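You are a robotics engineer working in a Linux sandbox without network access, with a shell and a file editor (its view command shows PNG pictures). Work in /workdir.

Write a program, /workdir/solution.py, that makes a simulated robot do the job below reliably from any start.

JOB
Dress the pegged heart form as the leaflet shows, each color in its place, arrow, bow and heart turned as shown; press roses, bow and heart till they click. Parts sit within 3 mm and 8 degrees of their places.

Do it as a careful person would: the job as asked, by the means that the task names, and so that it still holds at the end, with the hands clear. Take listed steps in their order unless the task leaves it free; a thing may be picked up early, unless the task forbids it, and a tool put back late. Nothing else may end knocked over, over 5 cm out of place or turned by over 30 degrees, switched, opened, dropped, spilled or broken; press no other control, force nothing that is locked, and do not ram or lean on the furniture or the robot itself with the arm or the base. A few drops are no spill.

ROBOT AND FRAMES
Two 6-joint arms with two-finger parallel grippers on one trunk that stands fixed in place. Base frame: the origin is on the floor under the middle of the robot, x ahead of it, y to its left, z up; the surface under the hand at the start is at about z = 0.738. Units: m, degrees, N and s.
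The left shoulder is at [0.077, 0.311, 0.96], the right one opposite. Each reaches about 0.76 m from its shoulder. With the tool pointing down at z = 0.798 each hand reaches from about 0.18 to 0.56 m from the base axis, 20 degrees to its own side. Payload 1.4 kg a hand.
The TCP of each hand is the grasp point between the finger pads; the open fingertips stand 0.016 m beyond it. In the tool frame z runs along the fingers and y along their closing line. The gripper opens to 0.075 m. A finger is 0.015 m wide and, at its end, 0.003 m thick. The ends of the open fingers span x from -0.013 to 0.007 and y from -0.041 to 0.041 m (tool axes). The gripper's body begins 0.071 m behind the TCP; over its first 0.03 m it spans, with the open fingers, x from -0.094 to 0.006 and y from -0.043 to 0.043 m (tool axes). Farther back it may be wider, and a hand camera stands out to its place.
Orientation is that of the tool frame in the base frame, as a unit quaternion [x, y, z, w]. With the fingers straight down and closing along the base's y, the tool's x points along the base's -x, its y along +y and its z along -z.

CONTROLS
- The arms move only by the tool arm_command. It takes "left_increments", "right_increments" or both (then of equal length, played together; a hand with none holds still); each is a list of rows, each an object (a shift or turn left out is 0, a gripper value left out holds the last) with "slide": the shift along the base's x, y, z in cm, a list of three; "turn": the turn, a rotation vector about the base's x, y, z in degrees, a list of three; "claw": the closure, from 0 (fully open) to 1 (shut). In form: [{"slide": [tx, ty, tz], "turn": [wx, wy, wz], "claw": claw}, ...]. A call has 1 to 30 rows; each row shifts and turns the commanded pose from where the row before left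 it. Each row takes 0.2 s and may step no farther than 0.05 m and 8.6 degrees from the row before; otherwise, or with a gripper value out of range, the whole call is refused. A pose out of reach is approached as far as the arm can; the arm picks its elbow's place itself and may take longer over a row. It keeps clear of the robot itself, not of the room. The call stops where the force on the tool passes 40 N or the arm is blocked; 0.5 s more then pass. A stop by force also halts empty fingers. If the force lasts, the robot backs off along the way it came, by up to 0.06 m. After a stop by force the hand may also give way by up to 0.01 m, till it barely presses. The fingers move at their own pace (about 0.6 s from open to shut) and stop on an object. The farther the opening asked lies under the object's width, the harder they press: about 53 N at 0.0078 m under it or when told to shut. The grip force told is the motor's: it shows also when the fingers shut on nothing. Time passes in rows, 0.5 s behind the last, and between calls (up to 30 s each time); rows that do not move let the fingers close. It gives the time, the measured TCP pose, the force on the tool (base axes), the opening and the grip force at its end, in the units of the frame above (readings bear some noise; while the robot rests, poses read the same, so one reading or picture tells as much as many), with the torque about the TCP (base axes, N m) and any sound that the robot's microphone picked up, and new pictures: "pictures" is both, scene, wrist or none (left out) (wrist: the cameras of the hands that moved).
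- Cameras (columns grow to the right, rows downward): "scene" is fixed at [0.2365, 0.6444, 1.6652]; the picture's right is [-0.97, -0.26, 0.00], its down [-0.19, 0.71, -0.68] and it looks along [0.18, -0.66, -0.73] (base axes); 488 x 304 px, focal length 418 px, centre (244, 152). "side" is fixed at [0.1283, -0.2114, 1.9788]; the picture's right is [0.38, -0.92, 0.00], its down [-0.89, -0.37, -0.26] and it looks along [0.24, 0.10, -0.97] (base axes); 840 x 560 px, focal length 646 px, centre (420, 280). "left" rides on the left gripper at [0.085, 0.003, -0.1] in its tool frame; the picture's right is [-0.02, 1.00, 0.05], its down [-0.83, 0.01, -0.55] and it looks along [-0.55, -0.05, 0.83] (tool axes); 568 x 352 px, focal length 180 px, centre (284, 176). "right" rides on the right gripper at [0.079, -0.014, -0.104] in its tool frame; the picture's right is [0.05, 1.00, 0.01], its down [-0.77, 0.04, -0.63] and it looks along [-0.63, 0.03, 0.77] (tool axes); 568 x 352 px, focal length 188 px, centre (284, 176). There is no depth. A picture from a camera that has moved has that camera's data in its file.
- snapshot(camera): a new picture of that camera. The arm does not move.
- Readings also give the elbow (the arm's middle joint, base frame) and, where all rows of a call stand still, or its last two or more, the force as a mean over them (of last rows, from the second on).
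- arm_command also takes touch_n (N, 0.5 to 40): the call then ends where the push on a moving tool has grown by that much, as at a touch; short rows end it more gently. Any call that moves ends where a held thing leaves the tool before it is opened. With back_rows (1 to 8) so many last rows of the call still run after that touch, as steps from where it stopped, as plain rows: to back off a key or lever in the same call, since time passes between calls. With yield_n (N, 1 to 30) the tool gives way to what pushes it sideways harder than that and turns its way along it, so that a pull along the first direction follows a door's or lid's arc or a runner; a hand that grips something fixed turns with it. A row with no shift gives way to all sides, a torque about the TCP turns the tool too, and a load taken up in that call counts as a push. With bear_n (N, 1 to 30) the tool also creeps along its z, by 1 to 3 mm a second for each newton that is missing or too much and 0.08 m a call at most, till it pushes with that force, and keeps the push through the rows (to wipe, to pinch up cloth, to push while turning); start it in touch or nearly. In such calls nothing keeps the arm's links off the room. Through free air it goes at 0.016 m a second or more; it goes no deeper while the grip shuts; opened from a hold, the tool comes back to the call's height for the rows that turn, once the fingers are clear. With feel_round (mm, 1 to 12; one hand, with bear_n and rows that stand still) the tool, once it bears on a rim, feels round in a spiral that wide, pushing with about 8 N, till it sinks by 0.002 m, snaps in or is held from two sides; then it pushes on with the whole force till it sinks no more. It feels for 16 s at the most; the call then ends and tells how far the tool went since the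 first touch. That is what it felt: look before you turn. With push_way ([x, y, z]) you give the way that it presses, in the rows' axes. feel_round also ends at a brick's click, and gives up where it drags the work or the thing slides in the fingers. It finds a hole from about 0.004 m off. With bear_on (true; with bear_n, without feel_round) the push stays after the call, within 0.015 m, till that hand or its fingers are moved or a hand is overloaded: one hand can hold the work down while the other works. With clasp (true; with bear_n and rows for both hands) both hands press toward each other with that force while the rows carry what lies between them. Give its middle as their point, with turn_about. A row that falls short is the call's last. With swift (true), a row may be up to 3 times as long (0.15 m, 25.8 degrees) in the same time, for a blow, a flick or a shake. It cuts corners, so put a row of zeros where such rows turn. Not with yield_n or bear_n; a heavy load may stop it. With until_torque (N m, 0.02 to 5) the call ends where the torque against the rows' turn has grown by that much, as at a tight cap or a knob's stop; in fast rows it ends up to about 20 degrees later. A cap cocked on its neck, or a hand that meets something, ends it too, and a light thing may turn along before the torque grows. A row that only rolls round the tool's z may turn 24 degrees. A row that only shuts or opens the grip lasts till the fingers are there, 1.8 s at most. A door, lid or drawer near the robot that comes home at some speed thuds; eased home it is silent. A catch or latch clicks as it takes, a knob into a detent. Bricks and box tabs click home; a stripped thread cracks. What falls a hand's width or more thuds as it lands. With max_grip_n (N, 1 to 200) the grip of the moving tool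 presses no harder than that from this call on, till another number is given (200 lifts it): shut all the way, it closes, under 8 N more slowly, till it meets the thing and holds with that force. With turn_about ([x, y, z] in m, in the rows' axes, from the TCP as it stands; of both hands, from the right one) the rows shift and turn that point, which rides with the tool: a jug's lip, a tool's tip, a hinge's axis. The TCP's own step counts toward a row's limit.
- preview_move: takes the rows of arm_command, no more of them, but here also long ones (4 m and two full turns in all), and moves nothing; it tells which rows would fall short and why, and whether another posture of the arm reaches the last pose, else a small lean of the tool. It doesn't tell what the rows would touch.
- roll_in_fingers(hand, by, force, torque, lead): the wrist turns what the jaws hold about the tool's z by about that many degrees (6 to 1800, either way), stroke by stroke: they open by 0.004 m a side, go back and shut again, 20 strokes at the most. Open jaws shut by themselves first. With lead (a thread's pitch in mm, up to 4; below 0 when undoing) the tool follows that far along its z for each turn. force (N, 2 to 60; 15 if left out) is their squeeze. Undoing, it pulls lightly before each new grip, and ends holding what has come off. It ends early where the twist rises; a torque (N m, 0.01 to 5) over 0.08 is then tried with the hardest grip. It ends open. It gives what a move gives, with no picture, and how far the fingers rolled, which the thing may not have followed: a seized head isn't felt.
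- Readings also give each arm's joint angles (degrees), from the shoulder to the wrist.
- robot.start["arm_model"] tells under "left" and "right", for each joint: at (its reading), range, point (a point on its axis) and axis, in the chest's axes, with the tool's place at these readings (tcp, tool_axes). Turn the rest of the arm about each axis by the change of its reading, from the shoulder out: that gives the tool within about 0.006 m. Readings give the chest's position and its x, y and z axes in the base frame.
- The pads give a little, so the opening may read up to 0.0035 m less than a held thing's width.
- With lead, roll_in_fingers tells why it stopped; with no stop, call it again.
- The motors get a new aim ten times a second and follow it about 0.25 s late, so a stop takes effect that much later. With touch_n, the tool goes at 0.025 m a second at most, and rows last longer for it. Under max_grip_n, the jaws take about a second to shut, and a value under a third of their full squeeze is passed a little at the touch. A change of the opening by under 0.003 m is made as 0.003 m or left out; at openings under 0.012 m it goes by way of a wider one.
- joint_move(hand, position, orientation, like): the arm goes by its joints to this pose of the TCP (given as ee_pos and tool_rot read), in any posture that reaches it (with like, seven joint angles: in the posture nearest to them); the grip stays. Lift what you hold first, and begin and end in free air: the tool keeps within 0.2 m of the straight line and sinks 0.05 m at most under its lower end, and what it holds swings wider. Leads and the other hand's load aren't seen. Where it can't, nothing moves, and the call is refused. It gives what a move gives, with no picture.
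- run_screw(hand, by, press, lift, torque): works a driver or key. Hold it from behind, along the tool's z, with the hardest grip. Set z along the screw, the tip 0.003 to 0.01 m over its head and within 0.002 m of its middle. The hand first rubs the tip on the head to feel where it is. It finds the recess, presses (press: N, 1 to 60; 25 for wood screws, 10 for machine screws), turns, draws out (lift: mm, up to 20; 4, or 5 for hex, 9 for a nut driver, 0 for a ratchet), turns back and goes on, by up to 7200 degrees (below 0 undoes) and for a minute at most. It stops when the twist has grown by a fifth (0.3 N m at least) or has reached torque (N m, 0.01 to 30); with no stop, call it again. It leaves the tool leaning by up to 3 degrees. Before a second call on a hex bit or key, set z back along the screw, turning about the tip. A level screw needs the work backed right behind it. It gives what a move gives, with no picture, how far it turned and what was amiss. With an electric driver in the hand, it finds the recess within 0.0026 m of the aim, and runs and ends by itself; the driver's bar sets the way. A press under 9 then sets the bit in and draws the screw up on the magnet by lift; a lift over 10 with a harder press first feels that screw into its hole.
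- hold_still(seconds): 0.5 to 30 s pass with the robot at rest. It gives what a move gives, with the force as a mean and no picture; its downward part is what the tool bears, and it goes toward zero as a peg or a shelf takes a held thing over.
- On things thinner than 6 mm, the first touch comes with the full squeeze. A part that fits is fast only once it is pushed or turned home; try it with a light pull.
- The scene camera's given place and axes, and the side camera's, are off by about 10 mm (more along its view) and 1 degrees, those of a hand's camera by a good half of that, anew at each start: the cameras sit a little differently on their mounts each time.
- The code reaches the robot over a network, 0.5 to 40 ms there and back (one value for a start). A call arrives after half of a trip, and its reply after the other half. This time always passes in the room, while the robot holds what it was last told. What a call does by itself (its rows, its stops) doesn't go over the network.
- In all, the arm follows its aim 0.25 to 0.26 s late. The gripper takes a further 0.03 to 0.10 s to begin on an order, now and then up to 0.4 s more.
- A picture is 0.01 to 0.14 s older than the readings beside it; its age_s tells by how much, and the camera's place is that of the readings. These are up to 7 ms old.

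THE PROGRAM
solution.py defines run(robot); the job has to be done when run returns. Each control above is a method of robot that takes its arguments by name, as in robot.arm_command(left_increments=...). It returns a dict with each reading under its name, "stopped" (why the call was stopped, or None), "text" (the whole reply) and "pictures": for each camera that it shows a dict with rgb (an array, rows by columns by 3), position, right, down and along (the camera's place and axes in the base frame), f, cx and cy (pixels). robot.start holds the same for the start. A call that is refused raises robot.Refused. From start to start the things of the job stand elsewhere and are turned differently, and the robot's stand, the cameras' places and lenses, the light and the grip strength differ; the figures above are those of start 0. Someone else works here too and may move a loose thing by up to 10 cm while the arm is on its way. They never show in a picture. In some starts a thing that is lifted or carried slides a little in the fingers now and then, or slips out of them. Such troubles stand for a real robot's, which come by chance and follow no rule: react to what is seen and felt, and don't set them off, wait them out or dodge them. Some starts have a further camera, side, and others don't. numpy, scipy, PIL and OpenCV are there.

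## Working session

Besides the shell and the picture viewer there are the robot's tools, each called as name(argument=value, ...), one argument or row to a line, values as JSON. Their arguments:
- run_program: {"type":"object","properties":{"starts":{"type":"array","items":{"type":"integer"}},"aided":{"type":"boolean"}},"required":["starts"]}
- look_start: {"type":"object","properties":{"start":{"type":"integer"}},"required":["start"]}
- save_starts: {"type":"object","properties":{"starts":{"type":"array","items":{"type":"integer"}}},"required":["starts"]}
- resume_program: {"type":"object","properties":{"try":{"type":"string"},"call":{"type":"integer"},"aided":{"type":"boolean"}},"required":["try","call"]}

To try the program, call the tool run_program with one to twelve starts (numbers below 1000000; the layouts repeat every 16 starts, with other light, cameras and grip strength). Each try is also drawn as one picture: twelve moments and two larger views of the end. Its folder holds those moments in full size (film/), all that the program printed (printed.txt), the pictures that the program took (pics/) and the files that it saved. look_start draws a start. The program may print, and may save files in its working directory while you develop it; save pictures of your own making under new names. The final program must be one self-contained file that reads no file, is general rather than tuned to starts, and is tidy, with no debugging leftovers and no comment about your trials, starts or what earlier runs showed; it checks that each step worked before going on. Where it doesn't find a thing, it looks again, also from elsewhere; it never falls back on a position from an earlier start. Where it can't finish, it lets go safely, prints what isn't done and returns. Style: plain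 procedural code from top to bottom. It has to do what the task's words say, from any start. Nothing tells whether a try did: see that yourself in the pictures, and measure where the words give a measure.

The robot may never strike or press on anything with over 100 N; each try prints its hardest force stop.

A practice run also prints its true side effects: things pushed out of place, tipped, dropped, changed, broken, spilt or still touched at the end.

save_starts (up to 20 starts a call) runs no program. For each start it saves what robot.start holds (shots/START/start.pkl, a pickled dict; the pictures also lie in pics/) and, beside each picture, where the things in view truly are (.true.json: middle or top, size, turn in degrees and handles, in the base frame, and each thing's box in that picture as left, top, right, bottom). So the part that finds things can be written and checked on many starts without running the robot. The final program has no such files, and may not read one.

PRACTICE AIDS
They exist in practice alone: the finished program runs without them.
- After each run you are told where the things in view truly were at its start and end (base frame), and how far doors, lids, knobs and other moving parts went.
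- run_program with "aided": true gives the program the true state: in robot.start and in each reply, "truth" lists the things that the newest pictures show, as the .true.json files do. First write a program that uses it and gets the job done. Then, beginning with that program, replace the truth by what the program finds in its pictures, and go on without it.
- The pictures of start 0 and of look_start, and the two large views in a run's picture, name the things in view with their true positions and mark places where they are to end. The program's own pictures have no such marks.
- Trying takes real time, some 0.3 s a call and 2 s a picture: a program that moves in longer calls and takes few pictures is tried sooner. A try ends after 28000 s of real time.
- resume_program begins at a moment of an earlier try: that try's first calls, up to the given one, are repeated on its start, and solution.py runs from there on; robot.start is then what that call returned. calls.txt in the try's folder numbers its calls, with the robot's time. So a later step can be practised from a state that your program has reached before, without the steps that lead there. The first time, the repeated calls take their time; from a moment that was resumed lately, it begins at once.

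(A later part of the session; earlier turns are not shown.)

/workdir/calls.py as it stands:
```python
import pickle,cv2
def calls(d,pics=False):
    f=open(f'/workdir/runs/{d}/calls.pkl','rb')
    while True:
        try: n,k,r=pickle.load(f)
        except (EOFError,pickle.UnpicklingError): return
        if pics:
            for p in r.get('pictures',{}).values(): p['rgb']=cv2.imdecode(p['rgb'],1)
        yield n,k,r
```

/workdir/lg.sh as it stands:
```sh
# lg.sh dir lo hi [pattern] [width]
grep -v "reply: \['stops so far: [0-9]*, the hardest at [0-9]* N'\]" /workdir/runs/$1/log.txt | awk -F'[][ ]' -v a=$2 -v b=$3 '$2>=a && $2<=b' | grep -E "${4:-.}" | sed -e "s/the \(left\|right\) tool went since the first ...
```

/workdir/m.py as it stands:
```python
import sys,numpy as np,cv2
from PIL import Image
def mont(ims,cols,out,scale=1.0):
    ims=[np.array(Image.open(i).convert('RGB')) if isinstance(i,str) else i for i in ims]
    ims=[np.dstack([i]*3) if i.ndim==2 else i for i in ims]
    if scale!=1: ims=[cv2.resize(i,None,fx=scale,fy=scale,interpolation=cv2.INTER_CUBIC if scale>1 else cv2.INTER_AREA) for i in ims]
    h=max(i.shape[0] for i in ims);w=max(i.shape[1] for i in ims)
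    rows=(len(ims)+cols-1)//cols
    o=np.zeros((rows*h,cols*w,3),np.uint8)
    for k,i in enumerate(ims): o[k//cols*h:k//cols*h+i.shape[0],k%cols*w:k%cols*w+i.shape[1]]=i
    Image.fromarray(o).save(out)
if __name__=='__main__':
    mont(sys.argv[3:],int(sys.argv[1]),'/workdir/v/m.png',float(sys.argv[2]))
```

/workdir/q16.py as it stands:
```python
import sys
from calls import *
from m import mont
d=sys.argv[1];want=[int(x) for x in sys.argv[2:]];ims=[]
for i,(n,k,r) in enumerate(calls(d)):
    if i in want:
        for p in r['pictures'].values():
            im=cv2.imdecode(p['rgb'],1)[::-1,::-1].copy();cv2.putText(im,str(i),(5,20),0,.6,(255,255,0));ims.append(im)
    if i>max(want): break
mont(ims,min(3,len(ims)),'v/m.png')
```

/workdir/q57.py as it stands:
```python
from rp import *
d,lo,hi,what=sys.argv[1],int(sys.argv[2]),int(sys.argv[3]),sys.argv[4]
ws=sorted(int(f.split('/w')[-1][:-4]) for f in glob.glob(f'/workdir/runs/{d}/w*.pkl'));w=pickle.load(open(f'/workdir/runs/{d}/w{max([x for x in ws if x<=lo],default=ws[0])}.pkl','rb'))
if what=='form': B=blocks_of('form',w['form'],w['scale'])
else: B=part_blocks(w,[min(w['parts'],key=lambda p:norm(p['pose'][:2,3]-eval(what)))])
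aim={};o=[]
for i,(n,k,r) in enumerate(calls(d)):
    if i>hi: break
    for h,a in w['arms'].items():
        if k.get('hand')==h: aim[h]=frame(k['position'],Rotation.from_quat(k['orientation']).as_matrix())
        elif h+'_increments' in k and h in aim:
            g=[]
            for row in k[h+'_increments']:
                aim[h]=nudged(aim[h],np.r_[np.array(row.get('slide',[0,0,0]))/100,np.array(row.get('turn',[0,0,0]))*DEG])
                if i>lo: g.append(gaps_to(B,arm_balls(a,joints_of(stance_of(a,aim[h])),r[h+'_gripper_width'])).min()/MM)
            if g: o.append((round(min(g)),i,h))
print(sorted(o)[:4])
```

View /workdir/v/m.png

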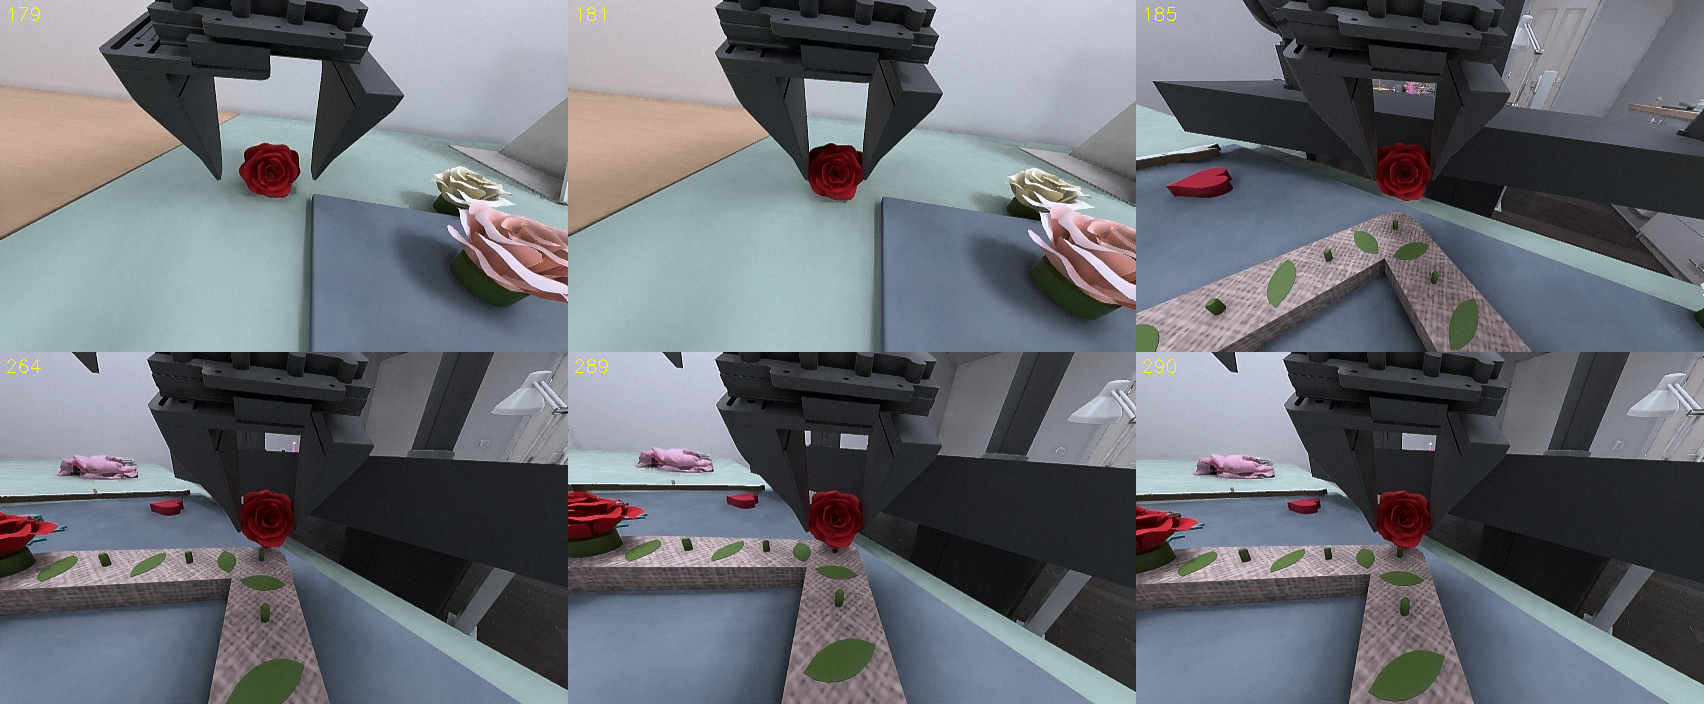

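```bash
cd /workdir; ./lg.sh 031_start1603 0 800 'rose \[\(|found red|GONE|=====' 260 | sed 's/np.float64//g' | grep -B1 -E "found red|GONE|=====" | grep -v '^--' | head -50; cat src/55_find.py
```

```text
[90 170] rose [(0, (1.08)), (30, (0.77)), (62, (0.76)), (98, (0.5)), (148, (0.5)), (180, (0.49)), (0, (1.07))]
[90 170] found red rose [28.78 9.78 75.03] 0 0 0.9037
[90 170] rose [(0, (1.11)), (30, (0.8)), (62, (0.71)), (98, (0.44)), (148, (0.51)), (180, (0.49)), (0, (1.11))]
[90 170] found red rose [28.46 26.46 75.03] 0 0 0.8815
[90 170] rose [(0, (0.62)), (30, (0.34)), (62, (0.43)), (98, (0.29)), (148, (0.36)), (180, (0.38)), (0, (0.63))]
[90 170] found red rose [53.18 27.57 74.16] 0 0 0.8004
[90 170] rose [(0, (0.27)), (30, (-0.04)), (62, (0.35)), (98, (0.69)), (148, (1.41)), (180, (1.54)), (148, (1.38)), (180, (1.57))]
[90 170] ===== red rose [53.18 27.57] L tilt35>35 roll4>2 =1.5
[92 197] GONE ['red rose']
[106 230] rose [(0, (0.63)), (30, (0.46)), (62, (0.64)), (98, (0.4)), (148, (0.38)), (180, (0.3)), (0, (0.6)), (62, (0.64))]
[106 230] found red rose [62.72 27.87 75.19] 172 62 0.6854
[106 230] ===== red rose [28.78 9.78] R tilt20>20 roll92>-17 =1.7
[128 273] ===== red rose [28.46 26.46] R tilt35>35 roll6>-4 =1.7
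[173 358] rose [(0, (0.42)), (30, (0.16)), (62, (0.31)), (98, (0.11)), (148, (0.08)), (180, (-0.0)), (0, (0.39)), (62, (0.3))]
[173 358] found red rose [60.39 28.13 74.16] 0 0 0.6852
[173 358] ===== red rose [60.39 28.13] L tilt25>25 roll4>-101 =2.4
[252 505] rose [(0, (0.46)), (30, (0.33)), (62, (0.44)), (98, (0.28)), (148, (0.34)), (180, (0.34)), (0, (0.46)), (30, (0.33)), (62, (0.45)), (148, (0.36)), (18
[252 505] found red rose [60.45 27.48 74.16] 0 0 0.6421
[252 505] rose [(0, (0.26)), (30, (-0.04)), (62, (0.22)), (98, (0.68)), (148, (1.45)), (180, (1.59)), (148, (1.43)), (180, (1.6))]
[252 505] ===== red rose [60.45 27.48] L tilt35>35 roll4>-71 =3.7
[512 1072] rose [(0, (0.47)), (30, (0.3)), (62, (0.43)), (98, (0.27)), (148, (0.33)), (180, (0.33)), (0, (0.46)), (62, (0.43)), (148, (0.37)), (180, (0.36))]
[512 1072] found red rose [60.27 27.62 74.16] 0 0 0.6391
[512 1072] rose [(0, (0.28)), (30, (-0.04)), (62, (0.23)), (98, (0.64)), (148, (1.38)), (180, (1.52)), (148, (1.35)), (180, (1.52))]
[512 1072] ===== red rose [60.27 27.62] L tilt35>35 roll4>-36 =3.7
[772 1604] rose [(0, (0.46)), (30, (0.31)), (62, (0.44)), (98, (0.28)), (148, (0.33)), (180, (0.34)), (0, (0.46)), (30, (0.31)), (62, (0.44)), (148, (0.35)), (1
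[772 1604] found red rose [60.46 27.6 74.16] 0 0 0.646
[772 1604] rose [(0, (0.23)), (30, (-0.04)), (62, (0.17)), (98, (0.76)), (148, (1.53)), (180, (1.66)), (148, (1.5)), (180, (1.66))]
[772 1604] ===== red rose [60.46 27.6 ] L tilt25>25 roll4>-101 =4.6


# ---------------------------------------------------------------- searching the table

CELL, CORNER, CELLS = 2.5 * MM, np.array([-0.05, -1.05]), (420, 760)


def top_view(views, names, height):
    """Maps of materials on a level plane, blended from all pictures; steep and near ones count most."""
    sums = np.zeros((len(names) + 1, *CELLS[::-1]), np.float32)
    for view in views:
        size = view["free"].shape[::-1]
        lens = np.array([[view["f"], 0, view["centre"][0]], [0, view["f"], view["centre"][1]], [0, 0, 1]])
        warp = lens @ inv(view["camera"])[:3] @ [[CELL, 0, CORNER[0]], [0, CELL, CORNER[1]], [0, 0, height], [0, 0, 1]]
        steep = -unit(rays(view, np.dstack(np.meshgrid(*np.linspace(0, size, 30).T))))[..., 2]
        worth = (steep - 0.3).clip(0) ** 2 / (view["camera"][2, 3] - height)
        weight = view["free"] * cv2.resize(np.float32(worth), size)
        sums += [cv2.warpPerspective(image, warp, CELLS, flags=cv2.INTER_LINEAR | cv2.WARP_INVERSE_MAP)
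                 for image in [weight] + [weight * material(view, name) for name in names]]
    return sums[1:] / (sums[0] + 0.01)


def footprint(outlines, corner=CORNER, cells=CELLS, margin=0.0):
    """Mask of convex outlines, seen from above."""
    mask = np.ones(cells[::-1], np.uint8)
    for outline in outlines:
        cv2.fillConvexPoly(mask, cv2.convexHull(np.int32(np.round((outline[:, :2] - corner) / CELL * 8))), 0, shift=3)
    return cv2.distanceTransform(mask, cv2.DIST_L2, 3) <= margin / CELL


def match_outline(image, outlines, yaws, gap, rim):
    """For each cell, how much more the image shows inside a shape than in a rim round it, and at which yaw."""
    half = int((norm(np.vstack(outlines)[:, :2], axis=1).max() + gap + rim) / CELL) + 1
    scores, turns = np.full(image.shape, -1.0, np.float32), np.zeros(image.shape)
    for yaw in yaws:
        inside, near, far = (footprint([outline @ spin(2, yaw).T for outline in outlines], -half * CELL,
                                       (2 * half + 1,) * 2, margin) for margin in (0, gap, gap + rim))
        score = cv2.filter2D(image, -1, np.float32(inside / inside.sum() - (far ^ near) / (far ^ near).sum()))
        turns[score > scores] = yaw
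        scores = np.maximum(score, scores)
    return scores, turns


def peaks(scores, turns, count, apart):
    """The best matches that lie apart from each other: score and pose on the floor."""
    for _ in range(count):
        _, score, _, cell = cv2.minMaxLoc(scores)
        yield score, frame([*(CORNER + np.array(cell) * CELL), 0], spin(2, turns[cell[::-1]]))
        cv2.circle(scores, cell, int(apart / CELL), -1, -1)


def form_footprint(world, margin):
    return footprint([carry(world["form"], BAND * world["scale"] * MM)], margin=margin)


def region_round_form(world, image):
    """The convex outline of the area that a map shows round the form."""
    area, form = cv2.morphologyEx(np.uint8(image > 0.5), cv2.MORPH_OPEN, np.ones((5, 5))), form_footprint(world, 0)
    labels = cv2.connectedComponents(cv2.dilate(area | form, np.ones((15, 15))))[1]
    cells = np.argwhere(area * (labels == labels[form][0]))[:, ::-1]
    return cv2.convexHull(np.float32(cells * CELL + CORNER))[:, 0]


def map_room(world, views):
    """Finds the outlines of board and table, and the leaflet, which leans back behind the form."""
    board, ground = top_view(views, ["board"], world["board"])[0], top_view(views, ["ground"], world["table"])[0]
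    world["board outline"] = cv2.boxPoints(cv2.minAreaRect(region_round_form(world, board)))
    world["table outline"] = region_round_form(world, ground)
    foot, yaws = box((-LEAFLET_WIDTH / 2, LEAFLET_WIDTH / 2), (0, 0.03), (0,)), np.arange(-40, 41, 2) * DEG
    scores, turns = match_outline(np.where(form_footprint(world, 0.015), 0, 1 - ground), [foot],
                                  heading(world["form"]) + yaws, 0, 0.02)
    scores *= footprint([carry(world["form"], box((-0.3, 0.3), (0.1, 0.4), (0,)))])
    world["leaflet"] = raised(next(peaks(scores, turns, 1, 0))[1], world["table"])
    middle = world["leaflet"] @ frame([0, 0, 0], spin(0, -LEAFLET_LEAN)) @ frame([0, 0.09, LEAFLET_HEIGHT / 2])
    world["furniture"] = [block(middle, [LEAFLET_WIDTH / 2 + 0.015, 0.1, LEAFLET_HEIGHT / 2])]


def ground_height(world, point):
    probe = np.r_[point[:2], world["board"] + MM, 0][None]
    if gaps_to(blocks_of("form", world["form"], world["scale"]), probe).min() < 0:
        return world["form"][2, 3]
    return world["board" if depth_in(world["board outline"], point) > 0 else "table"]


def resting(world, kind, point, rotation):
    """The pose of a part that touches the ground, with its middle, or a rose with its bloom, over a point."""
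    if kind == "arrow":
        return arrow_at_rest(world, frame(point, spin(2, heading(rotation))))
    lowest = min((corners @ rotation[2]).min() for _, corners in pieces_of(world, kind))
    foot = point - rotation[:, 2] * MIDDLES[kind] * world["scale"] * MM
    return frame([*foot[:2], ground_height(world, point) - lowest], rotation)


def arrow_at_rest(world, pose):
    """Sinks the arrow till its middle is lowest; across the board's edge it comes to lie aslant."""
    outline = np.vstack([corners for _, corners in pieces_of(world, "arrow")[:-2]]) * [1, 1, 0]
    heights = [ground_height(world, point) for point in carry(pose, outline)]
    slope_x, slope_y, height = linprog(UP, -(outline + UP), np.negative(heights), bounds=(None, None)).x
    return frame([*pose[:2, 3], height], pose[:3, :3] @ rotation_of([slope_y, -slope_x, 0]))


def best_views(views, point, count):
    """The nearest pictures that show a point freely."""
    def distance(view):
        return norm(view["camera"][:3, 3] - point)
    around = layers(circle(0.02, count=6), 0) + point
    views = [view for view in views if sample(view["free"], project(view, around)[:, None]).mean() > 0.8]
    views.sort(key=distance)
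    return [view for view in views[:count] if distance(view) < distance(views[0]) + 0.22]


def settle_rose(world, name, point, views):
    """Tells from pictures how the rose near a point lies: upright, on its bloom, or on its side."""
    def tried(point, yaw, tilt, reach):
        pose = resting(world, "rose", point, spin(2, yaw * DEG) @ spin(1, tilt * DEG))
        pose, _, gain = fit_colours(world, name, pose, views, reach)
        score = gain / (0.8 * BLOOM_WIDTH * size) ** 2 - ROSE_TILTS[tilt]
        return dict(score=score, yaw=yaw, tilt=tilt, pose=pose, point=carry(pose, UP * BLOOM_HEIGHT * size))

    def best(ways):
        return max(ways, key=lambda way: way["score"])
    size = world["scale"] * MM
    rough = [best(tried(point, yaw, tilt, 0.015) for yaw in (range(0, 360, 45) if tilt % 180 else [0]))
             for tilt in ROSE_TILTS]
    fine = [best(tried(way["point"], way["yaw"] + turn, way["tilt"], 0.003)
                 for turn in (range(-24, 25, 8) if way["tilt"] % 180 else [0]))
            for way in rough if way["score"] > best(rough)["score"] - 0.15]
    note("rose", [(w["tilt"], round(w["score"], 2)) for w in rough + fine])  #D
    return best(fine)["pose"]


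def candidates(world, views, name):
    """Poses at which the pictures show a loose part that looks like this one, the surest first."""
    kind, size = name.split()[-1], world["scale"] * MM
    views = [hidden_by(world, view, world["parts"], 1) for view in views]
    if kind == "rose":
        images = [top_view(views, [MATERIALS[name], "socket"], world["board"] + height * size) for height in (6, 22)]
        images = [np.maximum(bloom, socket * ramp(cv2.blur(bloom, (15, 15)), 0.15, 0.35)) for bloom, socket in images]
        scores, turns = np.max([match_outline(image, [layers(circle(18), 0) * size], [0], 0.008, 0.01)
                                for image in images], 0)
    else:
        shown, step = {"arrow": ("white", 2), "bow": ("teal", 10), "heart": ("scarlet", 10)}[kind]
        scores, turns = match_outline(top_view(views, [shown], world["board"] + 9 * size)[0],
                                      [corners for _, corners in pieces_of(world, kind)],
                                      np.arange(0, 180 if kind == "arrow" else 360, step) * DEG, 0.003, 0.01)
    taken = [carry(part["pose"], corners) for part in world["parts"] for _, corners in pieces_of(world, part["kind"])]
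    taken.append(carry(world["leaflet"], box((-LEAFLET_WIDTH / 2, LEAFLET_WIDTH / 2), (0.005, 0.5), (0,))))
    scores *= (footprint([world["table outline"]], margin=0.01) & footprint([world["board outline"]], margin=0.3)
               & ~footprint(taken, margin=0.005))
    found = [dict(kind=kind, pose=resting(world, kind, pose[:3, 3], pose[:3, :3]))
             for score, pose in peaks(scores, turns, 12 if kind == "rose" else 3, 0.034) if score > 0.25]
    for guess in found:
        pose = guess["pose"]
        seen = best_views(views, middle_of(world, name, pose), 6)
        if kind == "rose":
            seen = [hidden_by(world, view, [other for other in found if other is not guess], 0) for view in seen]
            pose = settle_rose(world, name, pose[:3, 3], seen)
        else:
            starts = [pose @ frame([0, 0, 0], spin(2, turn * DEG))
                      for turn in range(0, 360, 180 if kind == "arrow" else 30)]
            pose, _ = best_fit(fit_part(world, kind, start, seen, LYING[kind], (6, 4, 2, 1.5)) for start in starts)
            pose = resting(world, kind, pose[:3, 3], spin(2, heading(pose)))
        agreement = fit_colours(world, name, pose, seen, 0.003)[1]
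        note("found", name, pose[:3, 3] * 100, round(heading(pose) / DEG), round(lean(pose) / DEG), agreement)  #D
        others, core = part_blocks(world, world["parts"]), np.r_[middle_of(world, name, pose), 5 * MM][None]
        if agreement > 0.1 and not (kind == "rose" and others and gaps_to(others, core).min() < 0):
            yield pose


def pinkness(world, views, pose):
    """The share of a pale bloom that is pink."""
    bloom = carry(pose, pieces_of(world, "rose")[1][1])
    masks = [(view, cover(view, [bloom]) * view["free"])
             for view in best_views(views, middle_of(world, "rose", pose), 5)]
    return np.median([(material(view, "pink") * mask).sum() / (1 + (material(view, "pale") * mask).sum())
                      for view, mask in masks])


def loose_parts(world):
    return [part for part in world["parts"] if "place" not in part]


def forget(world, parts):
    world["parts"] = [part for part in world["parts"] if not any(part is each for each in parts)]


def lacking(world, name):
    return sum(step[0] == name for step in STEPS) - sum(part["name"] == name for part in world["parts"])


def find_parts(world, views):
    """Finds the parts whose whereabouts are not known."""
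    for names in (["arrow"], ["bow"], ["heart"], ["red rose"], ["cream rose", "pink rose"]):
        poses = candidates(world, views, names[0])
        while any(lacking(world, name) for name in names) and (pose := next(poses, None)) is not None:
            name = names[int(len(names) > 1 and pinkness(world, views, pose) > 0.3)]
            len(names) > 1 and note("pinkness", pinkness(world, views, pose))  #D
            if lacking(world, name):
                world["parts"].append({"name": name, "kind": name.split()[-1], "pose": pose, "seen close": False})


def look_again(world, parts):
    """Searches for these parts anew, from close by where the first of them was."""
    point = middle_of(world, parts[0]["name"], parts[0]["pose"])
    near = nearest_arm(world, point)
    views = study(world, near, point, 0.02, 4) + study(world, other_arm(world, near), point, 0.02, 2)
    forget(world, parts)
    known = len(world["parts"])
    find_parts(world, views)
    for part in world["parts"][known:]:
        part["seen close"] = norm(part["pose"][:3, 3] - point) < 0.06


def find_form_again(world, views):
    """Corrects the form's pose, in case that it was moved."""
    size = world["scale"] * MM
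    leaves = [layers(circle(1) * [14, 7] @ spin(2, slant * DEG)[:2, :2].T + [x, y], 0) * size for x, y, slant in LEAVES]
    scores, turns = match_outline(top_view(views, ["socket"], world["form"][2, 3])[0], leaves,
                                  heading(world["form"]) + np.arange(-45, 46, 1.5) * DEG, 0.003, 0.006)
    scores *= footprint([world["form"][None, :3, 3]], margin=0.15)
    score, pose = next(peaks(scores, turns, 1, 0))
    change = between(world["form"], pose)
    note("form again", score, show(change))  #D
    if score > 0.15 and (norm(change[:2]) > 5 * MM or abs(change[5]) > 2 * DEG):
        move_form(world, pose)


def move_form(world, pose):
    """Notes that the form, with all that is on it, has slid over the board to a pose."""
    world["form"] = nudged(world["form"], between(world["form"], pose) * [1, 1, 0, 0, 0, 1])
    for part in world["parts"]:
        if "place" in part:
            part["pose"] = world["form"] @ part["place"]


def arrow_on_form(world, view, part, goal):
    """The pose of the arrow over its place; at either end it may lie on the peg's top."""
    view, spread = unhidden(world, view, part), np.array([0.3 * MM, 3 * MM, 4 * MM, 0.5 * DEG, 2 * DEG, 1.5 * DEG])
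    starts = [goal @ frame(UP * (head + tail) / 2 * MM, spin(1, (tail - head) / norm(ARROW_RUN)))
              for head, tail in itertools.product((0, PEG_TOP), repeat=2)]
    return best_fit(fit_part(world, "arrow", start, [view], spread, (5, 3, 2, 1.5)) for start in starts)[0]


def arrow_miss(world, view, part):
    """How far the picture shows the worse end of the mounted arrow from its seat."""
    parts = [dict(kind="arrow", pose=part["pose"]) if each is part else each for each in world["parts"]]
    goal = fit_work(dict(world, parts=parts), view, world["form"], part["pose"])[0] @ part["place"]
    pose = arrow_on_form(world, view, part, goal)
    return norm(ends_of(world, part, pose) - ends_of(world, part, goal), axis=1).max()


def is_astray(world, views, part):
    """Whether the pictures show that a mounted part is not in its place, or the arrow not down on both its pegs."""
    arrow, middle = part["kind"] == "arrow", middle_of(world, part["name"], part["pose"])
    views = best_views(views, middle, 4) or views * (arrow and len(views) == 1)
    misses = [arrow_miss(world, view, part) if arrow else 0 for view in views]
    _, agreement, area = fit_colours(world, part["name"], part["pose"], views, 0.006)
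    note("mounted", part["name"], len(views), np.array(misses) / MM, agreement)  #D
    return area != 0 and (agreement < -0.1 or np.median(misses) > 5 * MM)


def take_stock(world):
    """Looks over the whole table and finds the form and all loose parts anew."""
    views = survey(world)
    find_form_again(world, views)
    forget(world, loose_parts(world))
    forget(world, [part for part in world["parts"] if is_astray(world, views, part)])
    find_parts(world, views)
```

```bash
cd /workdir; cat src/50_parts.py; sed -n 1,110p src/30_vision.py
```

```text
# ---------------------------------------------------------------- finding the parts

FLAT = np.array([8 * MM, 8 * MM, 0.3 * MM, 0.1 * DEG, 0.1 * DEG, 10 * DEG])
LYING = {"rose": FLAT, "heart": FLAT, "bow": FLAT, "arrow": FLAT + [0, 0, 0.5 * MM, 0, 0.3 * DEG, 0]}
LEVERS = {"rose": 0.0, "heart": 0.02, "bow": 0.02, "arrow": 0.116}    # how far out a part's heading matters


def pieces_of(world, kind):
    return [(name, corners * world["scale"] * MM) for name, corners in SHAPES[kind]]


def middle_of(world, name, pose):
    return carry(pose, np.vstack([corners for _, corners in pieces_of(world, name.split()[-1])]).mean(0))


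def in_hand(view):
    """The view as seen from the tool frame."""
    return dict(view, camera=inv(view["tool"]) @ view["camera"])


def outline_of(view, pieces, pose, kind):
    """A part's outline; that of a bloom counts for little, as its petals are uneven."""
    return [(name, points, normals * (0.15 if (kind, name) == ("rose", "pale") else 1))
            for name, points, normals in silhouette(view, pieces, pose)]


def fit_part(world, kind, pose, views, spread, reaches, pivot=None):
    """Lays a part's outline on pictures. Gives its pose, and the share of the outline that fits."""
    pieces = pieces_of(world, kind)
    pose, _, fitting, tried = fit_edges(views, lambda view, placed: outline_of(view, pieces, placed, kind), pose,
                                        pose if pivot is None else pivot, spread, reaches)
    return pose, fitting / tried


def best_fit(fits):
    return max(fits, key=lambda fit: fit[1])


def overlay(world, view, name, pose, reach):
    """Slides a part's colours over a picture. Gives the best shift (pixels), the area that agrees there less that
    which doesn't, the area in view, and the whole area."""
    eye = view["camera"][:3, 3]
    pieces = [({"dark green": 2, "dark": 3}.get(edge, 1), carry(pose, corners))
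              for edge, corners in pieces_of(world, name.split()[-1])]
    pixels = np.clip(project(view, np.vstack([corners for _, corners in pieces])), -100, 800)
    low, size = np.floor(pixels.min(0)), np.int32(np.ptp(pixels, axis=0)) + 2
    labels = np.zeros(size[::-1], np.uint8)
    for label, corners in sorted(pieces, key=lambda piece: (piece[0] == 3, -norm(piece[1].mean(0) - eye))):
        hull = cv2.convexHull(np.int32(np.round(np.clip(project(view, corners) - low, -2000, 2000) * 8)))
        cv2.fillConvexPoly(labels, hull, label, shift=3)
    way = middle_of(world, name, pose) - eye
    reach = int(np.ceil(reach * view["f"] / norm(way)))
    window = np.dstack(np.meshgrid(*(np.arange(-reach, length + reach) for length in size))) + low
    free = sample(view["free"], window)
    colour, socket, ground = (material(view, shown, window) for shown in (MATERIALS[name], "socket", "ground"))
    if name in ("pink rose", "cream rose"):    # in the shade, petals look like the form's band
        band = sample(np.float32(cover(view, [carry(world["form"], BAND * world["scale"] * MM)], 6)), window)
        colour = np.maximum(colour, material(view, "warm", window) * (1 - 0.55 * band))
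    gains = sum(cv2.matchTemplate(agreement * free, np.float32(labels == label), cv2.TM_CCORR)
                for label, agreement in ((1, 2 * colour - 1 - socket), (2, 3 * socket - ground), (3, 6 - 16 * colour)))
    areas = np.array([gains.max(), free[reach:-reach, reach:-reach][labels > 0].sum(), (labels > 0).sum()])
    shift = np.argwhere(gains >= areas[0] - 0.02 * areas[1]).mean(0)[::-1] - reach
    return shift, *(areas * (way @ view["camera"][:3, 2]) ** 3 / norm(way) / view["f"] ** 2)


def fit_colours(world, name, pose, views, reach, ways=np.diag([0.05, 0.05, 0])):
    """Shifts a part along three ways, each as long as it is likely, till its colours lie on the pictures.

    Gives its pose, how well they agree (from -1 to 1), and the mean area by which they do."""
    middle, matches = middle_of(world, name, pose), []
    for view in views:
        shift, gain, seen, whole = overlay(world, view, name, pose, reach)
        if seen > 0.2 * whole > 0:
            matches.append((view, project(view, middle) + shift, gain, seen))
    if not matches:
        return pose, -1.0, 0.0

    def misses(x):
        return np.concatenate([(project(view, middle + x @ ways) - pixel) * max(gain / seen, 0.1)
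                               for view, pixel, gain, seen in matches])
    change = robust_step(misses, np.zeros(3), np.ones(3), 1.0)[0]
    gain, seen = np.mean([match[2:] for match in matches], 0)
    return frame(pose[:3, 3] + change @ ways, pose[:3, :3]), gain / seen, gain


def hidden_by(world, view, parts, margin=2):
    """The view with these parts masked out."""
    pieces = [carry(part["pose"], corners) for part in parts for _, corners in pieces_of(world, part["kind"])]
    return dict(view, free=view["free"] * ~cover(view, pieces, margin))


def ends_of(world, part, pose):
    return carry(pose, np.array([[-1, 0, 0], [1, 0, 0]]) * LEVERS[part["kind"]] * world["scale"])


def unhidden(world, view, part):
    """The view without the parts that stand in front of this one, or that look like it."""
    def distance(each):
        return norm(each["pose"][:2, 3] - view["camera"][:2, 3])
    return hidden_by(world, view, [each for each in world["parts"] if each is not part and each["kind"] != "arrow" and (
        distance(each) < distance(part) or MATERIALS[each["name"]] == MATERIALS[part["name"]])], 1)


def fit_work(world, view, pose, pivot):
    """Lays the form, with its bare pegs and the parts that are on it, on a picture."""
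    mounted, size = [part for part in world["parts"] if "place" in part], world["scale"] * MM
    pieces = [("dark green", layers(circle(PEG_RADIUS - 0.1, peg, 10), 0, 8.2) * size) for peg in PEGS]
    pieces += [("bloom" if (part["kind"], name) == ("rose", "pale") else name, carry(part["place"], corners))
               for part in mounted for name, corners in pieces_of(world, part["kind"])]

    def edges(view, placed):
        free = np.float32(~cover(view, [carry(placed, corners) for _, corners in pieces], 3))
        outlines = [outline for outline in silhouette(view, pieces, placed, 3.0) if outline[0] != "bloom"]
        for name, points, normals in form_outline(view, placed, world["scale"]):
            seen = sample(free, project(view, carry(placed, points))[:, None])[:, 0] > 0.9
            outlines.append((name, points[seen], normals[seen]))
        return outlines
    view = hidden_by(world, view, [part for part in world["parts"] if "place" not in part], 4)
    pose, _, fitting, tried = fit_edges([view], edges, pose, pivot, np.repeat([4 * MM, 0.7 * DEG], 3), (7, 4, 2, 1.5))
    return pose, fitting / max(tried, 50)


# ---------------------------------------------------------------- pictures

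def project(view, points, camera=None):
    camera = view["camera"] if camera is None else camera
    local = (np.asarray(points) - camera[:3, 3]) @ camera[:3, :3]
    return local[..., :2] / np.maximum(local[..., 2:], 5 * MM) * view["f"] + view["centre"]


def rays(view, pixels):
    flat = (np.asarray(pixels, float) - view["centre"]) / view["f"]
    return np.concatenate([flat, np.ones_like(flat[..., :1])], -1) @ view["camera"][:3, :3].T


def on_level(view, pixels, height):
    """Where the rays through these pixels meet a level plane."""
    eye, ways = view["camera"][:3, 3], rays(view, pixels)
    return eye + ways * (height - eye[2]) / np.minimum(ways[..., 2:], -1e-3)


def sample(image, pixels):
    """The image's values at these pixels; zero outside it."""
    pixels = np.asarray(pixels, np.float32)
    if not pixels.size:
        return np.zeros(pixels.shape[:-1] + image.shape[2:])
    values = cv2.remap(image, pixels.reshape(len(pixels), -1, 2), None, cv2.INTER_LINEAR)
    return values.reshape(pixels.shape[:-1] + image.shape[2:])


def cover(view, pieces, margin=0):
    """Mask of what convex pieces, given by their corners, hide in the picture."""
    mask = np.zeros(view["rgb"].shape[:2], np.uint8)
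    for piece in pieces:
        if ((piece - view["camera"][:3, 3]) @ view["camera"][:3, 2]).max() > 0.02:
            corners = np.clip(project(view, piece), -2000, 2000)
            cv2.fillConvexPoly(mask, cv2.convexHull(np.int32(np.round(corners * 8))), 1, shift=3)
    return cv2.dilate(mask, np.ones((2 * margin + 1,) * 2, np.uint8)) > 0


def gripper_pieces(arm):
    """The gripper as convex pieces in the tool frame."""
    half = arm["width"] / MM / 2
    tip = np.array([[8, 0, 14], [8, 2, 14], [-8, 0, 15], [-45, 0, -31], [8, 7, -15], [8, 0, -23]])
    root = np.array([[8, 7, -15], [8, 0, -15], [8, 25, -55], [8, 25, -72], [8, 0, -72], [-45, 0, -31],
                     [-68, 0, -65], [-68, 25, -72]])
    pieces = [(piece + [0, half, 0]) * [1, side, 1] for piece in (tip, root) for side in (1, -1)]
    pieces.append(box((7, -20), (-22 - half, 38 - half), (-65, -78)))
    pieces.append(np.vstack([box((-6, -80), (-52, 52), (-71, -113)), box((-14, -80), (-32, 32), (-170,))]))
    return [piece * [1, -arm["side"], 1] * MM for piece in pieces]


PLATE = [box((0, PLATE_FRONT), (y, y + 0.087), (-0.17, -0.09)) for y in np.arange(-5, 5) * 0.087]


def place_view(view, arm):
    """Sets the camera's pose, and the part of the picture that the gripper and the robot's plate leave free."""
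    view["tool"] = true_pose(arm, view["joints"], view["slack"])
    view["camera"] = view["tool"] @ arm["mount"]
    free = ~cover(view, [carry(view["tool"], piece) for piece in view["gripper"]], 2)
    if view["camera"][0, 3] < PLATE_FRONT + 0.01 or view["tool"][2, 3] > arm["chest"][2] - 0.1:
        free &= ~cover(view, [piece + arm["chest"] for piece in PLATE], 4)
    view["free"] = np.pad(free[2:-2, 2:-2], 2).astype(np.float32)


def look(arm):
    """The hand camera's picture at the present pose."""
    if arm["picture"] is None:
        stay(arm, picture=True)
    picture, arm["picture"] = arm["picture"], None
    view = dict(rgb=picture["rgb"], f=picture["f"], centre=np.array([picture["cx"], picture["cy"]]) - 0.5,
                hand=arm["name"], joints=arm["joints"], slack=arm["slack"], width=arm["width"],
                gripper=gripper_pieces(arm), balance=arm["balance"], maps={})
    place_view(view, arm)
    return view


BOARD_COLOUR = np.float32([110, 119, 129])
TINTS = {"green": (-0.6, 1, -0.4), "warm": (1, 0, -1), "red": (1, -0.5, -0.5), "teal": (-1, 0.6, 0.4)}


def tint(view, name):
    """Map of how strongly each pixel has a colour, whatever the brightness of the light."""
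    if name not in view["maps"]:
        rgb = cv2.GaussianBlur(view["rgb"] * view["balance"], (0, 0), 0.6)
        grey = rgb.mean(2)
        if name == "dark":
            values = -np.log(grey + 40)
        elif name == "dark green":
            values = tint(view, "green") - 0.5 * grey / (cv2.GaussianBlur(grey, (0, 0), 8) + 10)
        elif name == "pale":
            values = tint(view, "red") + 0.5 * grey / (cv2.GaussianBlur(grey, (0, 0), 12) + 10)
        else:
            values = rgb @ np.float32(TINTS[name]) / (cv2.GaussianBlur(grey, (0, 0), 4) + 10)
        view["maps"][name] = values.astype(np.float32)
    return view["maps"][name]


def ramp(values, start, end):
    return np.clip((values - start) / (end - start), 0, 1)


def material(view, name, pixels=None):
    """How surely these pixels, or all, show a material, by their colour beside the board's."""
    if "materials" not in view["maps"]:
        rgb = cv2.GaussianBlur(view["rgb"] * view["balance"] / BOARD_COLOUR, (0, 0), 0.6) + 0.05
        redness, blueness, light = np.log([rgb[..., 0] / rgb[..., 1], rgb[..., 2] / rgb[..., 1], rgb.mean(2)])
        hue, glare = redness + 0.6 * blueness, ramp((view["rgb"] + np.float32([0, 35, 35])).min(2), 245, 252)
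        red, teal = ramp(redness, 0.6, 1.0), ramp(redness, -0.15, -0.35) * ramp(blueness - redness, -0.05, 0.1)
        warm = np.maximum(ramp(redness - 0.15 * blueness + 0.05 * light, 0.05, 0.1), glare)
        warm *= ramp(light, -1.1, -0.8) * ramp(hue, -0.15, -0.08) * (1 - red)
```

```bash
cd /workdir; ./lg.sh 031_start334 0 440 'found (cream|red)|GONE|=====|MISHAP' 200 | awk '/=====|GONE|MISHAP/ || /\[ ?(5[5-9]|6|7)[0-9.]* +-?[0-9]/' | head -60; cat runs/031_start334/printed.txt | head -5; python3 q57.py 031_start334 90 320 '(0.645,0.229)'
```

```text
[90 167] found red rose [55.63 1.79 74.65] 0 0 0.912
[90 167] found red rose [59.83 8.54 74.65] 0 0 0.7568
[90 167] found cream rose [57.71 17.51 74.65] 0 0 0.9246
[90 167] found cream rose [57.18 26.2 73.78] 0 0 0.8505
[90 167] found cream rose [64.35 23.78 73.78] 0 0 0.893
[90 167] ===== red rose [40.61 12.02] R tilt25>25 roll-8>-13 =1.0
[110 228] ===== red rose [55.63 1.79] R tilt35>35 roll-6>-13 =1.3
[132 263] ===== red rose [59.83 8.54] L tilt30>30 roll5>0 =1.5
[154 305] ===== cream rose [32.38 15.21] R tilt25>25 roll-3>17 =0.9
[176 350] ===== cream rose [57.71 17.51] L tilt30>30 roll-2>-10 =1.1
[198 389] ===== cream rose [57.18 26.2 ] L tilt25>25 roll3>13 =1.1
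[200 395] GONE ['pink rose']
[214 425] found cream rose [70.24 25.01 76.3 ] -164 98 1.3386
[214 425] ===== cream rose [56.69 26.02] L tilt25>25 roll3>13 =1.2
[233 465] ===== cream rose [33.7 25.21] L tilt20>20 roll24>-66 =1.8
[251 501] ===== pink rose [34.29 6.56] R tilt20>20 roll4>41 =1.1
[270 542] ===== pink rose [47.7 27.78] L tilt35>35 roll2>-20 =2.4
[290 580] ===== pink rose [40.16 29. ] L tilt30>30 roll16>12 =2.1
[321 645] found cream rose [69.76 25.09 76.3 ] -164 98 1.2584
[321 645] MISHAP no way to take the pink rose
[383 754] found cream rose [ 78.56 -78.21 74.76] 151 62 1.0278
[387 769] MISHAP no way to take the pink rose
Trying again: no way to take the pink rose
Trying again: no way to take the pink rose
Trying again: no way to take the pink rose
Trying again: no way to take the pink rose
Trying again: no way to take the pink rose
[(25, 183, 'left'), (29, 182, 'left'), (33, 222, 'left'), (34, 221, 'left')]
```

```bash
cd /workdir; sed -n 110,212p src/30_vision.py; cat src/45_survey.py
```

```text
        warm *= ramp(light, -1.1, -0.8) * ramp(hue, -0.15, -0.08) * (1 - red)
        pale = warm * np.maximum(ramp(hue, 0.11, 0.05), ramp(hue + 0.25 * light, 0.17, 0.25)).clip(0.4)
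        ground = ramp(abs(redness + 0.02), 0.1, 0.06) * ramp(abs(blueness + 0.09), 0.22, 0.15) * ramp(light, -0.7, -0.4)
        shares = {
            "red": red, "scarlet": red * ramp(light - 0.5 * redness, -1.45, -1.15), "teal": teal,
            "pale": pale, "pink": warm * ramp(hue, 0.06, 0.14), "white": pale * ramp(light, 0, 0.25),
            "warm": warm, "socket": ramp(hue, -0.15, -0.25) * ramp(light, 0, -0.2) * (1 - teal),
            "ground": ground * (1 - glare), "board": ground * ramp(blueness, -0.09, -0.04) * ramp(light, 0.4, 0.3)}
        view["maps"]["materials"] = {key: np.uint8(share * 255 + 0.5) for key, share in shares.items()}
    image = view["maps"]["materials"][name]
    return (image if pixels is None else sample(image, pixels)) / np.float32(255)


def find_edges(view, name, pixels, normals, reach):
    """Along each normal, the pixel where the map falls most steeply, and by how much it falls."""
    if not len(pixels):
        return pixels, np.zeros(0)
    offsets = np.arange(-reach - 1.5, reach + 1.6, 0.5)
    values = sample(tint(view, name), pixels[:, None] + offsets[:, None] * normals[:, None])
    falls, offsets = (values[:, :-4] + values[:, 1:-3] - values[:, 3:-1] - values[:, 4:]) / 2, offsets[2:-2]
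    peaks = (falls[:, 1:-1] >= falls[:, :-2]) & (falls[:, 1:-1] >= falls[:, 2:])
    best = np.argmax(peaks * falls[:, 1:-1] * (1 - 0.4 * (offsets[1:-1] / (reach + 0.5)) ** 2), 1)
    each = np.arange(len(best))
    before, at, after = falls[each, best], falls[each, best + 1], falls[each, best + 2]
    offset = offsets[best + 1] + np.clip(0.25 * (after - before) / np.maximum(2 * at - before - after, 1e-9), -0.5, 0.5)
    return pixels + offset[:, None] * normals, at * peaks[each, best]


def picture_normals(view, points, tangents):
    """Pixels of edge points, and there the direction to the right of the edge."""
    pixels = project(view, points)
    along = unit(project(view, points + 0.1 * MM * unit(tangents)) - pixels)
    return pixels, np.c_[-along[:, 1], along[:, 0]]


def robust_step(misses, x, spread, noise):
    """Improves x so that the misses (pixels) vanish, disregarding outliers; x is held to zero by its spread.

    Gives x and the information matrix of the misses."""
    value, slope = jacobian(misses, x)
    slope, scaled, step = slope * spread, x / spread, np.zeros(len(x))
    for width in (4 * noise, 2 * noise, noise, noise):
        weights = 1 / (width ** 2 + (value + slope @ step) ** 2)
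        information = slope.T @ (weights[:, None] * slope)
        step = -np.linalg.solve(information + np.eye(len(x)), slope.T @ (weights * value) + scaled)
    return x + step * spread, information / np.outer(spread, spread)


def silhouette(view, pieces, pose, spacing=2.0):
    """Points on the visible outline of convex pieces: for each piece its map's name, the points, their normals."""
    hulls = []
    for name, corners in pieces:
        placed = carry(pose, corners)
        depth = (placed - view["camera"][:3, 3]) @ view["camera"][:3, 2]
        if depth.min() > 0.02:
            pixels = project(view, placed)
            order = cv2.convexHull(pixels.astype(np.float32), returnPoints=False)[:, 0]
            sides = np.roll(pixels[order], -1, 0) - pixels[order]
            hulls.append(dict(name=name, corners=corners[order], pixels=pixels[order], lengths=norm(sides, axis=1),
                              normals=unit(np.c_[sides[:, 1], -sides[:, 0]]),
                              distance=norm(placed.mean(0) - view["camera"][:3, 3])))
    outlines = []
    for hull in hulls:
        ends = np.cumsum(hull["lengths"])
        along = np.arange(spacing / 2, ends[-1], max(spacing, ends[-1] / 150))
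        side = np.searchsorted(ends, along)
        share = ((ends[side] - along) / hull["lengths"][side])[:, None]
        points = share * hull["corners"][side] + (1 - share) * np.roll(hull["corners"], -1, 0)[side]
        normals = hull["normals"][side]
        outside = project(view, carry(pose, points)) + 1.5 * normals
        seen = np.ones(len(points), bool)
        for other in hulls:
            if other is not hull and (other["name"] == hull["name"] or other["distance"] < hull["distance"]):
                seen &= (outside @ other["normals"].T - (other["pixels"] * other["normals"]).sum(1)).max(1) > 0
        outlines.append((hull["name"], points[seen], normals[seen]))
    return outlines


def fit_edges(views, edges, pose, pivot, spread, reaches):
    """Lays a thing's edges on pictures, by shifting and turning it in the frame of the pivot.

    edges(view, pose) gives each kind of edge: its map's name, its points, and their normals in the picture, which are
    the shorter the less they count. Gives the pose, its information matrix, how many points fit, and of how many."""
    change, lever = np.zeros(6), inv(pivot) @ pose
    for reach in reaches:
        placed, matches, tried = pivot @ twist(change) @ lever, [], 0
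        for view in views:
            for name, points, normals in edges(view, placed):
                pixels, across = project(view, carry(placed, points)), unit(normals)
                seen = sample(view["free"], pixels[:, None] + across[:, None] * [[-1], [1]]).min(1) > 0.9
                found, fall = find_edges(view, name, pixels[seen], across[seen], reach)
                matches.append((view, *np.hsplit(np.c_[points[seen], found, normals[seen]][fall > 0.06], [3, 5])))
                tried += seen.sum()
        if tried < 8:
            return pose, np.zeros((6, 6)), 0, 8

        def misses(x):
            moved = pivot @ twist(x) @ lever
            return np.concatenate([((project(view, carry(moved, points)) - found) * normals).sum(1)
                                   for view, points, found, normals in matches])
        change, information = robust_step(misses, change, spread, max(0.4, reach / 5))
    return pivot @ twist(change) @ lever, information, (np.abs(misses(change)) < 0.75).sum(), tried


def viewpoint(arm, target, distance, rotation, ahead=22 * DEG):
    """The tool pose at which the camera sees a point, that far ahead of the tool's own direction."""
    way = np.array([-np.sin(ahead), 0, np.cos(ahead)])
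    return frame(target - rotation @ (arm["mount"][:3, 3] + distance * way), rotation)


def usable(world, arm, blocks, pose, margin):
    joints = readings_for(arm, pose)
    return joint_room(joints) > 3 * DEG and clearance(world, arm, blocks, joints, OPENING) > margin


def look_round(world, arm, aside=0):
    """Pictures of the table from high up, two of them with the fingers shut."""
    park(world, other_arm(world, arm))
    near = [(0.27, swing, 5) for swing in (50, 20, -10, -35, -60)]
    far = [(0.37, swing, 12) for swing in (-50, -30, -10, 10, 35)]
    views = []
    for index, (reach, swing, tilt) in enumerate(near + far):
        swing = (swing + aside) * DEG * arm["side"]
        pose = frame(arm["base"] + [reach * np.cos(swing), reach * np.sin(swing), 0.04], tool_turn(swing, tilt * DEG))
        travel(world, arm, pose, 0 if index in (1, 3) else OPENING, rest=3, picture=True)
        views.append(look(arm))
    return views


def take_pictures(world, arm, poses):
    views = []
    while poses:
        park(world, other_arm(world, arm))
        nearest = np.argmin([np.abs(readings_for(arm, pose) - arm["joints"]).max() for pose in poses])
        travel(world, arm, poses.pop(nearest), OPENING, rest=3, picture=True)
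        views.append(look(arm))
    return views


def nearest_arm(world, point):
    """The arm that can best look at a point."""
    return min(world["arms"].values(), key=lambda arm: abs(norm((point - arm["base"])[:2]) - 0.35))


def study(world, arm, point, scatter, count):
    """Pictures of a spot from several sides."""
    chance, blocks, poses = world["chance"], obstacles(world, arm, [other_arm(world, arm)]), []
    for _ in range(3000):
        target = point + np.r_[chance.uniform(-scatter, scatter, 2), 0]
        turn = tool_turn(*(chance.uniform([-70, -20, -22], [70, 35, 22]) * DEG + [bearing(arm, target), 0, 0]))
        pose = viewpoint(arm, target, chance.uniform(0.22, 0.45), turn)
        unknown = "leaflet" not in world and carry(inv(world["form"]), pose[:3, 3])[1] > 0.06
        sight = np.linspace(np.r_[point, 0], np.r_[(pose @ arm["mount"])[:3, 3], 0.04], 8)[1:]
        if (pose[2, 3] > world["form"][2, 3] + 0.09 and not unknown and gaps_to(blocks, sight)[PLATE_BLOCK] > 0
                and usable(world, arm, blocks, pose, 0.03)):
            poses.append(pose)
        if len(poses) == 2 * count:
            break
    return take_pictures(world, arm, sorted(poses, key=lambda pose: norm(pose[:3, 3] - point))[:count])


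def survey(world):
    """Pictures of the board and its surroundings, each time from somewhere else."""
    views = []
    for arm in world["arms"].values():
        blocks, poses = obstacles(world, arm, [other_arm(world, arm)]), []
        for reach, tilt, shown in ((0.2, -6, 0.22), (0.29, 3, 0.35), (0.39, 12, 0.5)):
            for swing in (np.arange(-80, 60, 26) + world["chance"].uniform(0, 26)) * DEG:
                ahead = spin(2, swing)[:, 0]
                pose = frame(arm["base"] + reach * ahead, tool_turn(swing, tilt * DEG))
                near = depth_in(world["board outline"], arm["base"] + shown * ahead) > -0.13
                if near and usable(world, arm, blocks, pose, 0.03):
                    poses.append(pose)
        views += take_pictures(world, arm, poses)
    return views


def balance_colours(world, arm, views):
    """Sets a camera's colour balance by the board inside the form."""
    views = [view for view in views if view["hand"] == arm["name"]]
    spots = carry(world["form"], layers(circle(15, (0, 10)), -FORM_HEIGHT) * MM)[:, None]
    colours = np.vstack([sample(view["rgb"], project(view, spots))[sample(view["free"], project(view, spots)) > 0.9]
                         for view in views])
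    arm["balance"] = BOARD_COLOUR / np.float32(np.percentile(colours, range(25, 76), 0).mean(0))
    for view in views:
        view.update(balance=arm["balance"], maps={})


def get_bearings(world):
    """Finds the form and measures both arms and their cameras against it. Gives all the pictures."""
    arms, views = list(world["arms"].values()), []
    for arm in arms:
        seen = look_round(world, arm)
        measure_mount(arm, seen)
        for view in seen:
            place_view(view, arm)
        views += seen
    if not sum(sight_form(view, world) for view in views):
        views += [view for arm in arms for view in look_round(world, arm, 12)]
        if not sum(sight_form(view, world) for view in views):
            raise RuntimeError("the form is not in sight")
    for arm in reversed(arms):
        calibrate(world, views)
        seen = study(world, arm, world["form"][:3, 3], 0.06, 11)
        for view in seen:
            sight_form(view, world)
        views += seen
    calibrate(world, views)
    world["table"] = world["board"] - BOARD_THICKNESS
    for arm in arms:
        balance_colours(world, arm, views)
    return views
```

```bash
cd /workdir; ./lg.sh 031_start334 176 200 . 150 | cut -c1-130; rm -f v/m.png; python3 q16.py 031_start334 180 181 182 183 184 185 186 187 188 200
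```

```text
[176 350] mounted cream rose 1 [0.] 0.9735
[176 350] ===== cream rose [57.71 17.51] L tilt30>30 roll-2>-10 =1.1
[180 360] sight [-7.31 3.14 -0.86] 1.03 [-6.09 2.82 -0.62 0.43] 0.5577
[181 362] sight [ 0.1 -0.65 0.18] 1.1007 [ 2.04 -0.94 -1.45 -2.23] 0.5631
[182 364] sight [-0.34 -0.98 0.05] 1.1883 [ 1.2 -1.1 -1.22 0.29] 0.5586
[182 364] down [-3.28 1.68 -0.13 0.38 0.32 -0.01]
[183 366] steered 1 [0. 0.45 0. 0.74 0.3 0. ]
[184 368] grip [0.28 0.34 0.23] 1.2434 [-0.09 0.47 0.02 0. -0.05 0. ] 0.6667 slide 0.6021 0.042 
[187 372] grip [ 0.54 -0.01 0.49] 1.2834 [-0.83 0.08 0.79 0. -0.01 0. ] 0.6705 slide 0.283 0.042 
[187 372] form [ 0.27 3.76 -2.68 0.34 0.16 0.47] 0.9765
[188 374] grip [ 0.54 -0.36 0.49] 1.3087 [-1.26 0.1 1.15 0. 0. 0. ] 0.6322 slide 0.3308 0.042 
[188 374] form [-0.08 0.08 -2.31 0.38 0.2 -0.04] 0.9041
[188 374] before [-2.63 0.98 7.23 0.39 0.36 -0.1 ]
[193 381] steered 5 [0. 0.44 0. 0.97 0.4 0. ]
[194 384] dab [-0.46 0.53] [-0.09 0.31 -3.92] 2.1
[195 385] reply: ['heard: snap']
[195 385] pressed 12 [1.3 0.8 9.6] -6.4939 True
[198 389] mounted cream rose 1 [0.] 1.0798
[198 389] ===== cream rose [57.18 26.2 ] L tilt25>25 roll3>13 =1.1
[200 395] sight [-6.98 -1.03 -0.67] 1.0047 [-4.97 -1.83 -0.84 -0.27] 0.5258
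[200 395] GONE ['pink rose']
```

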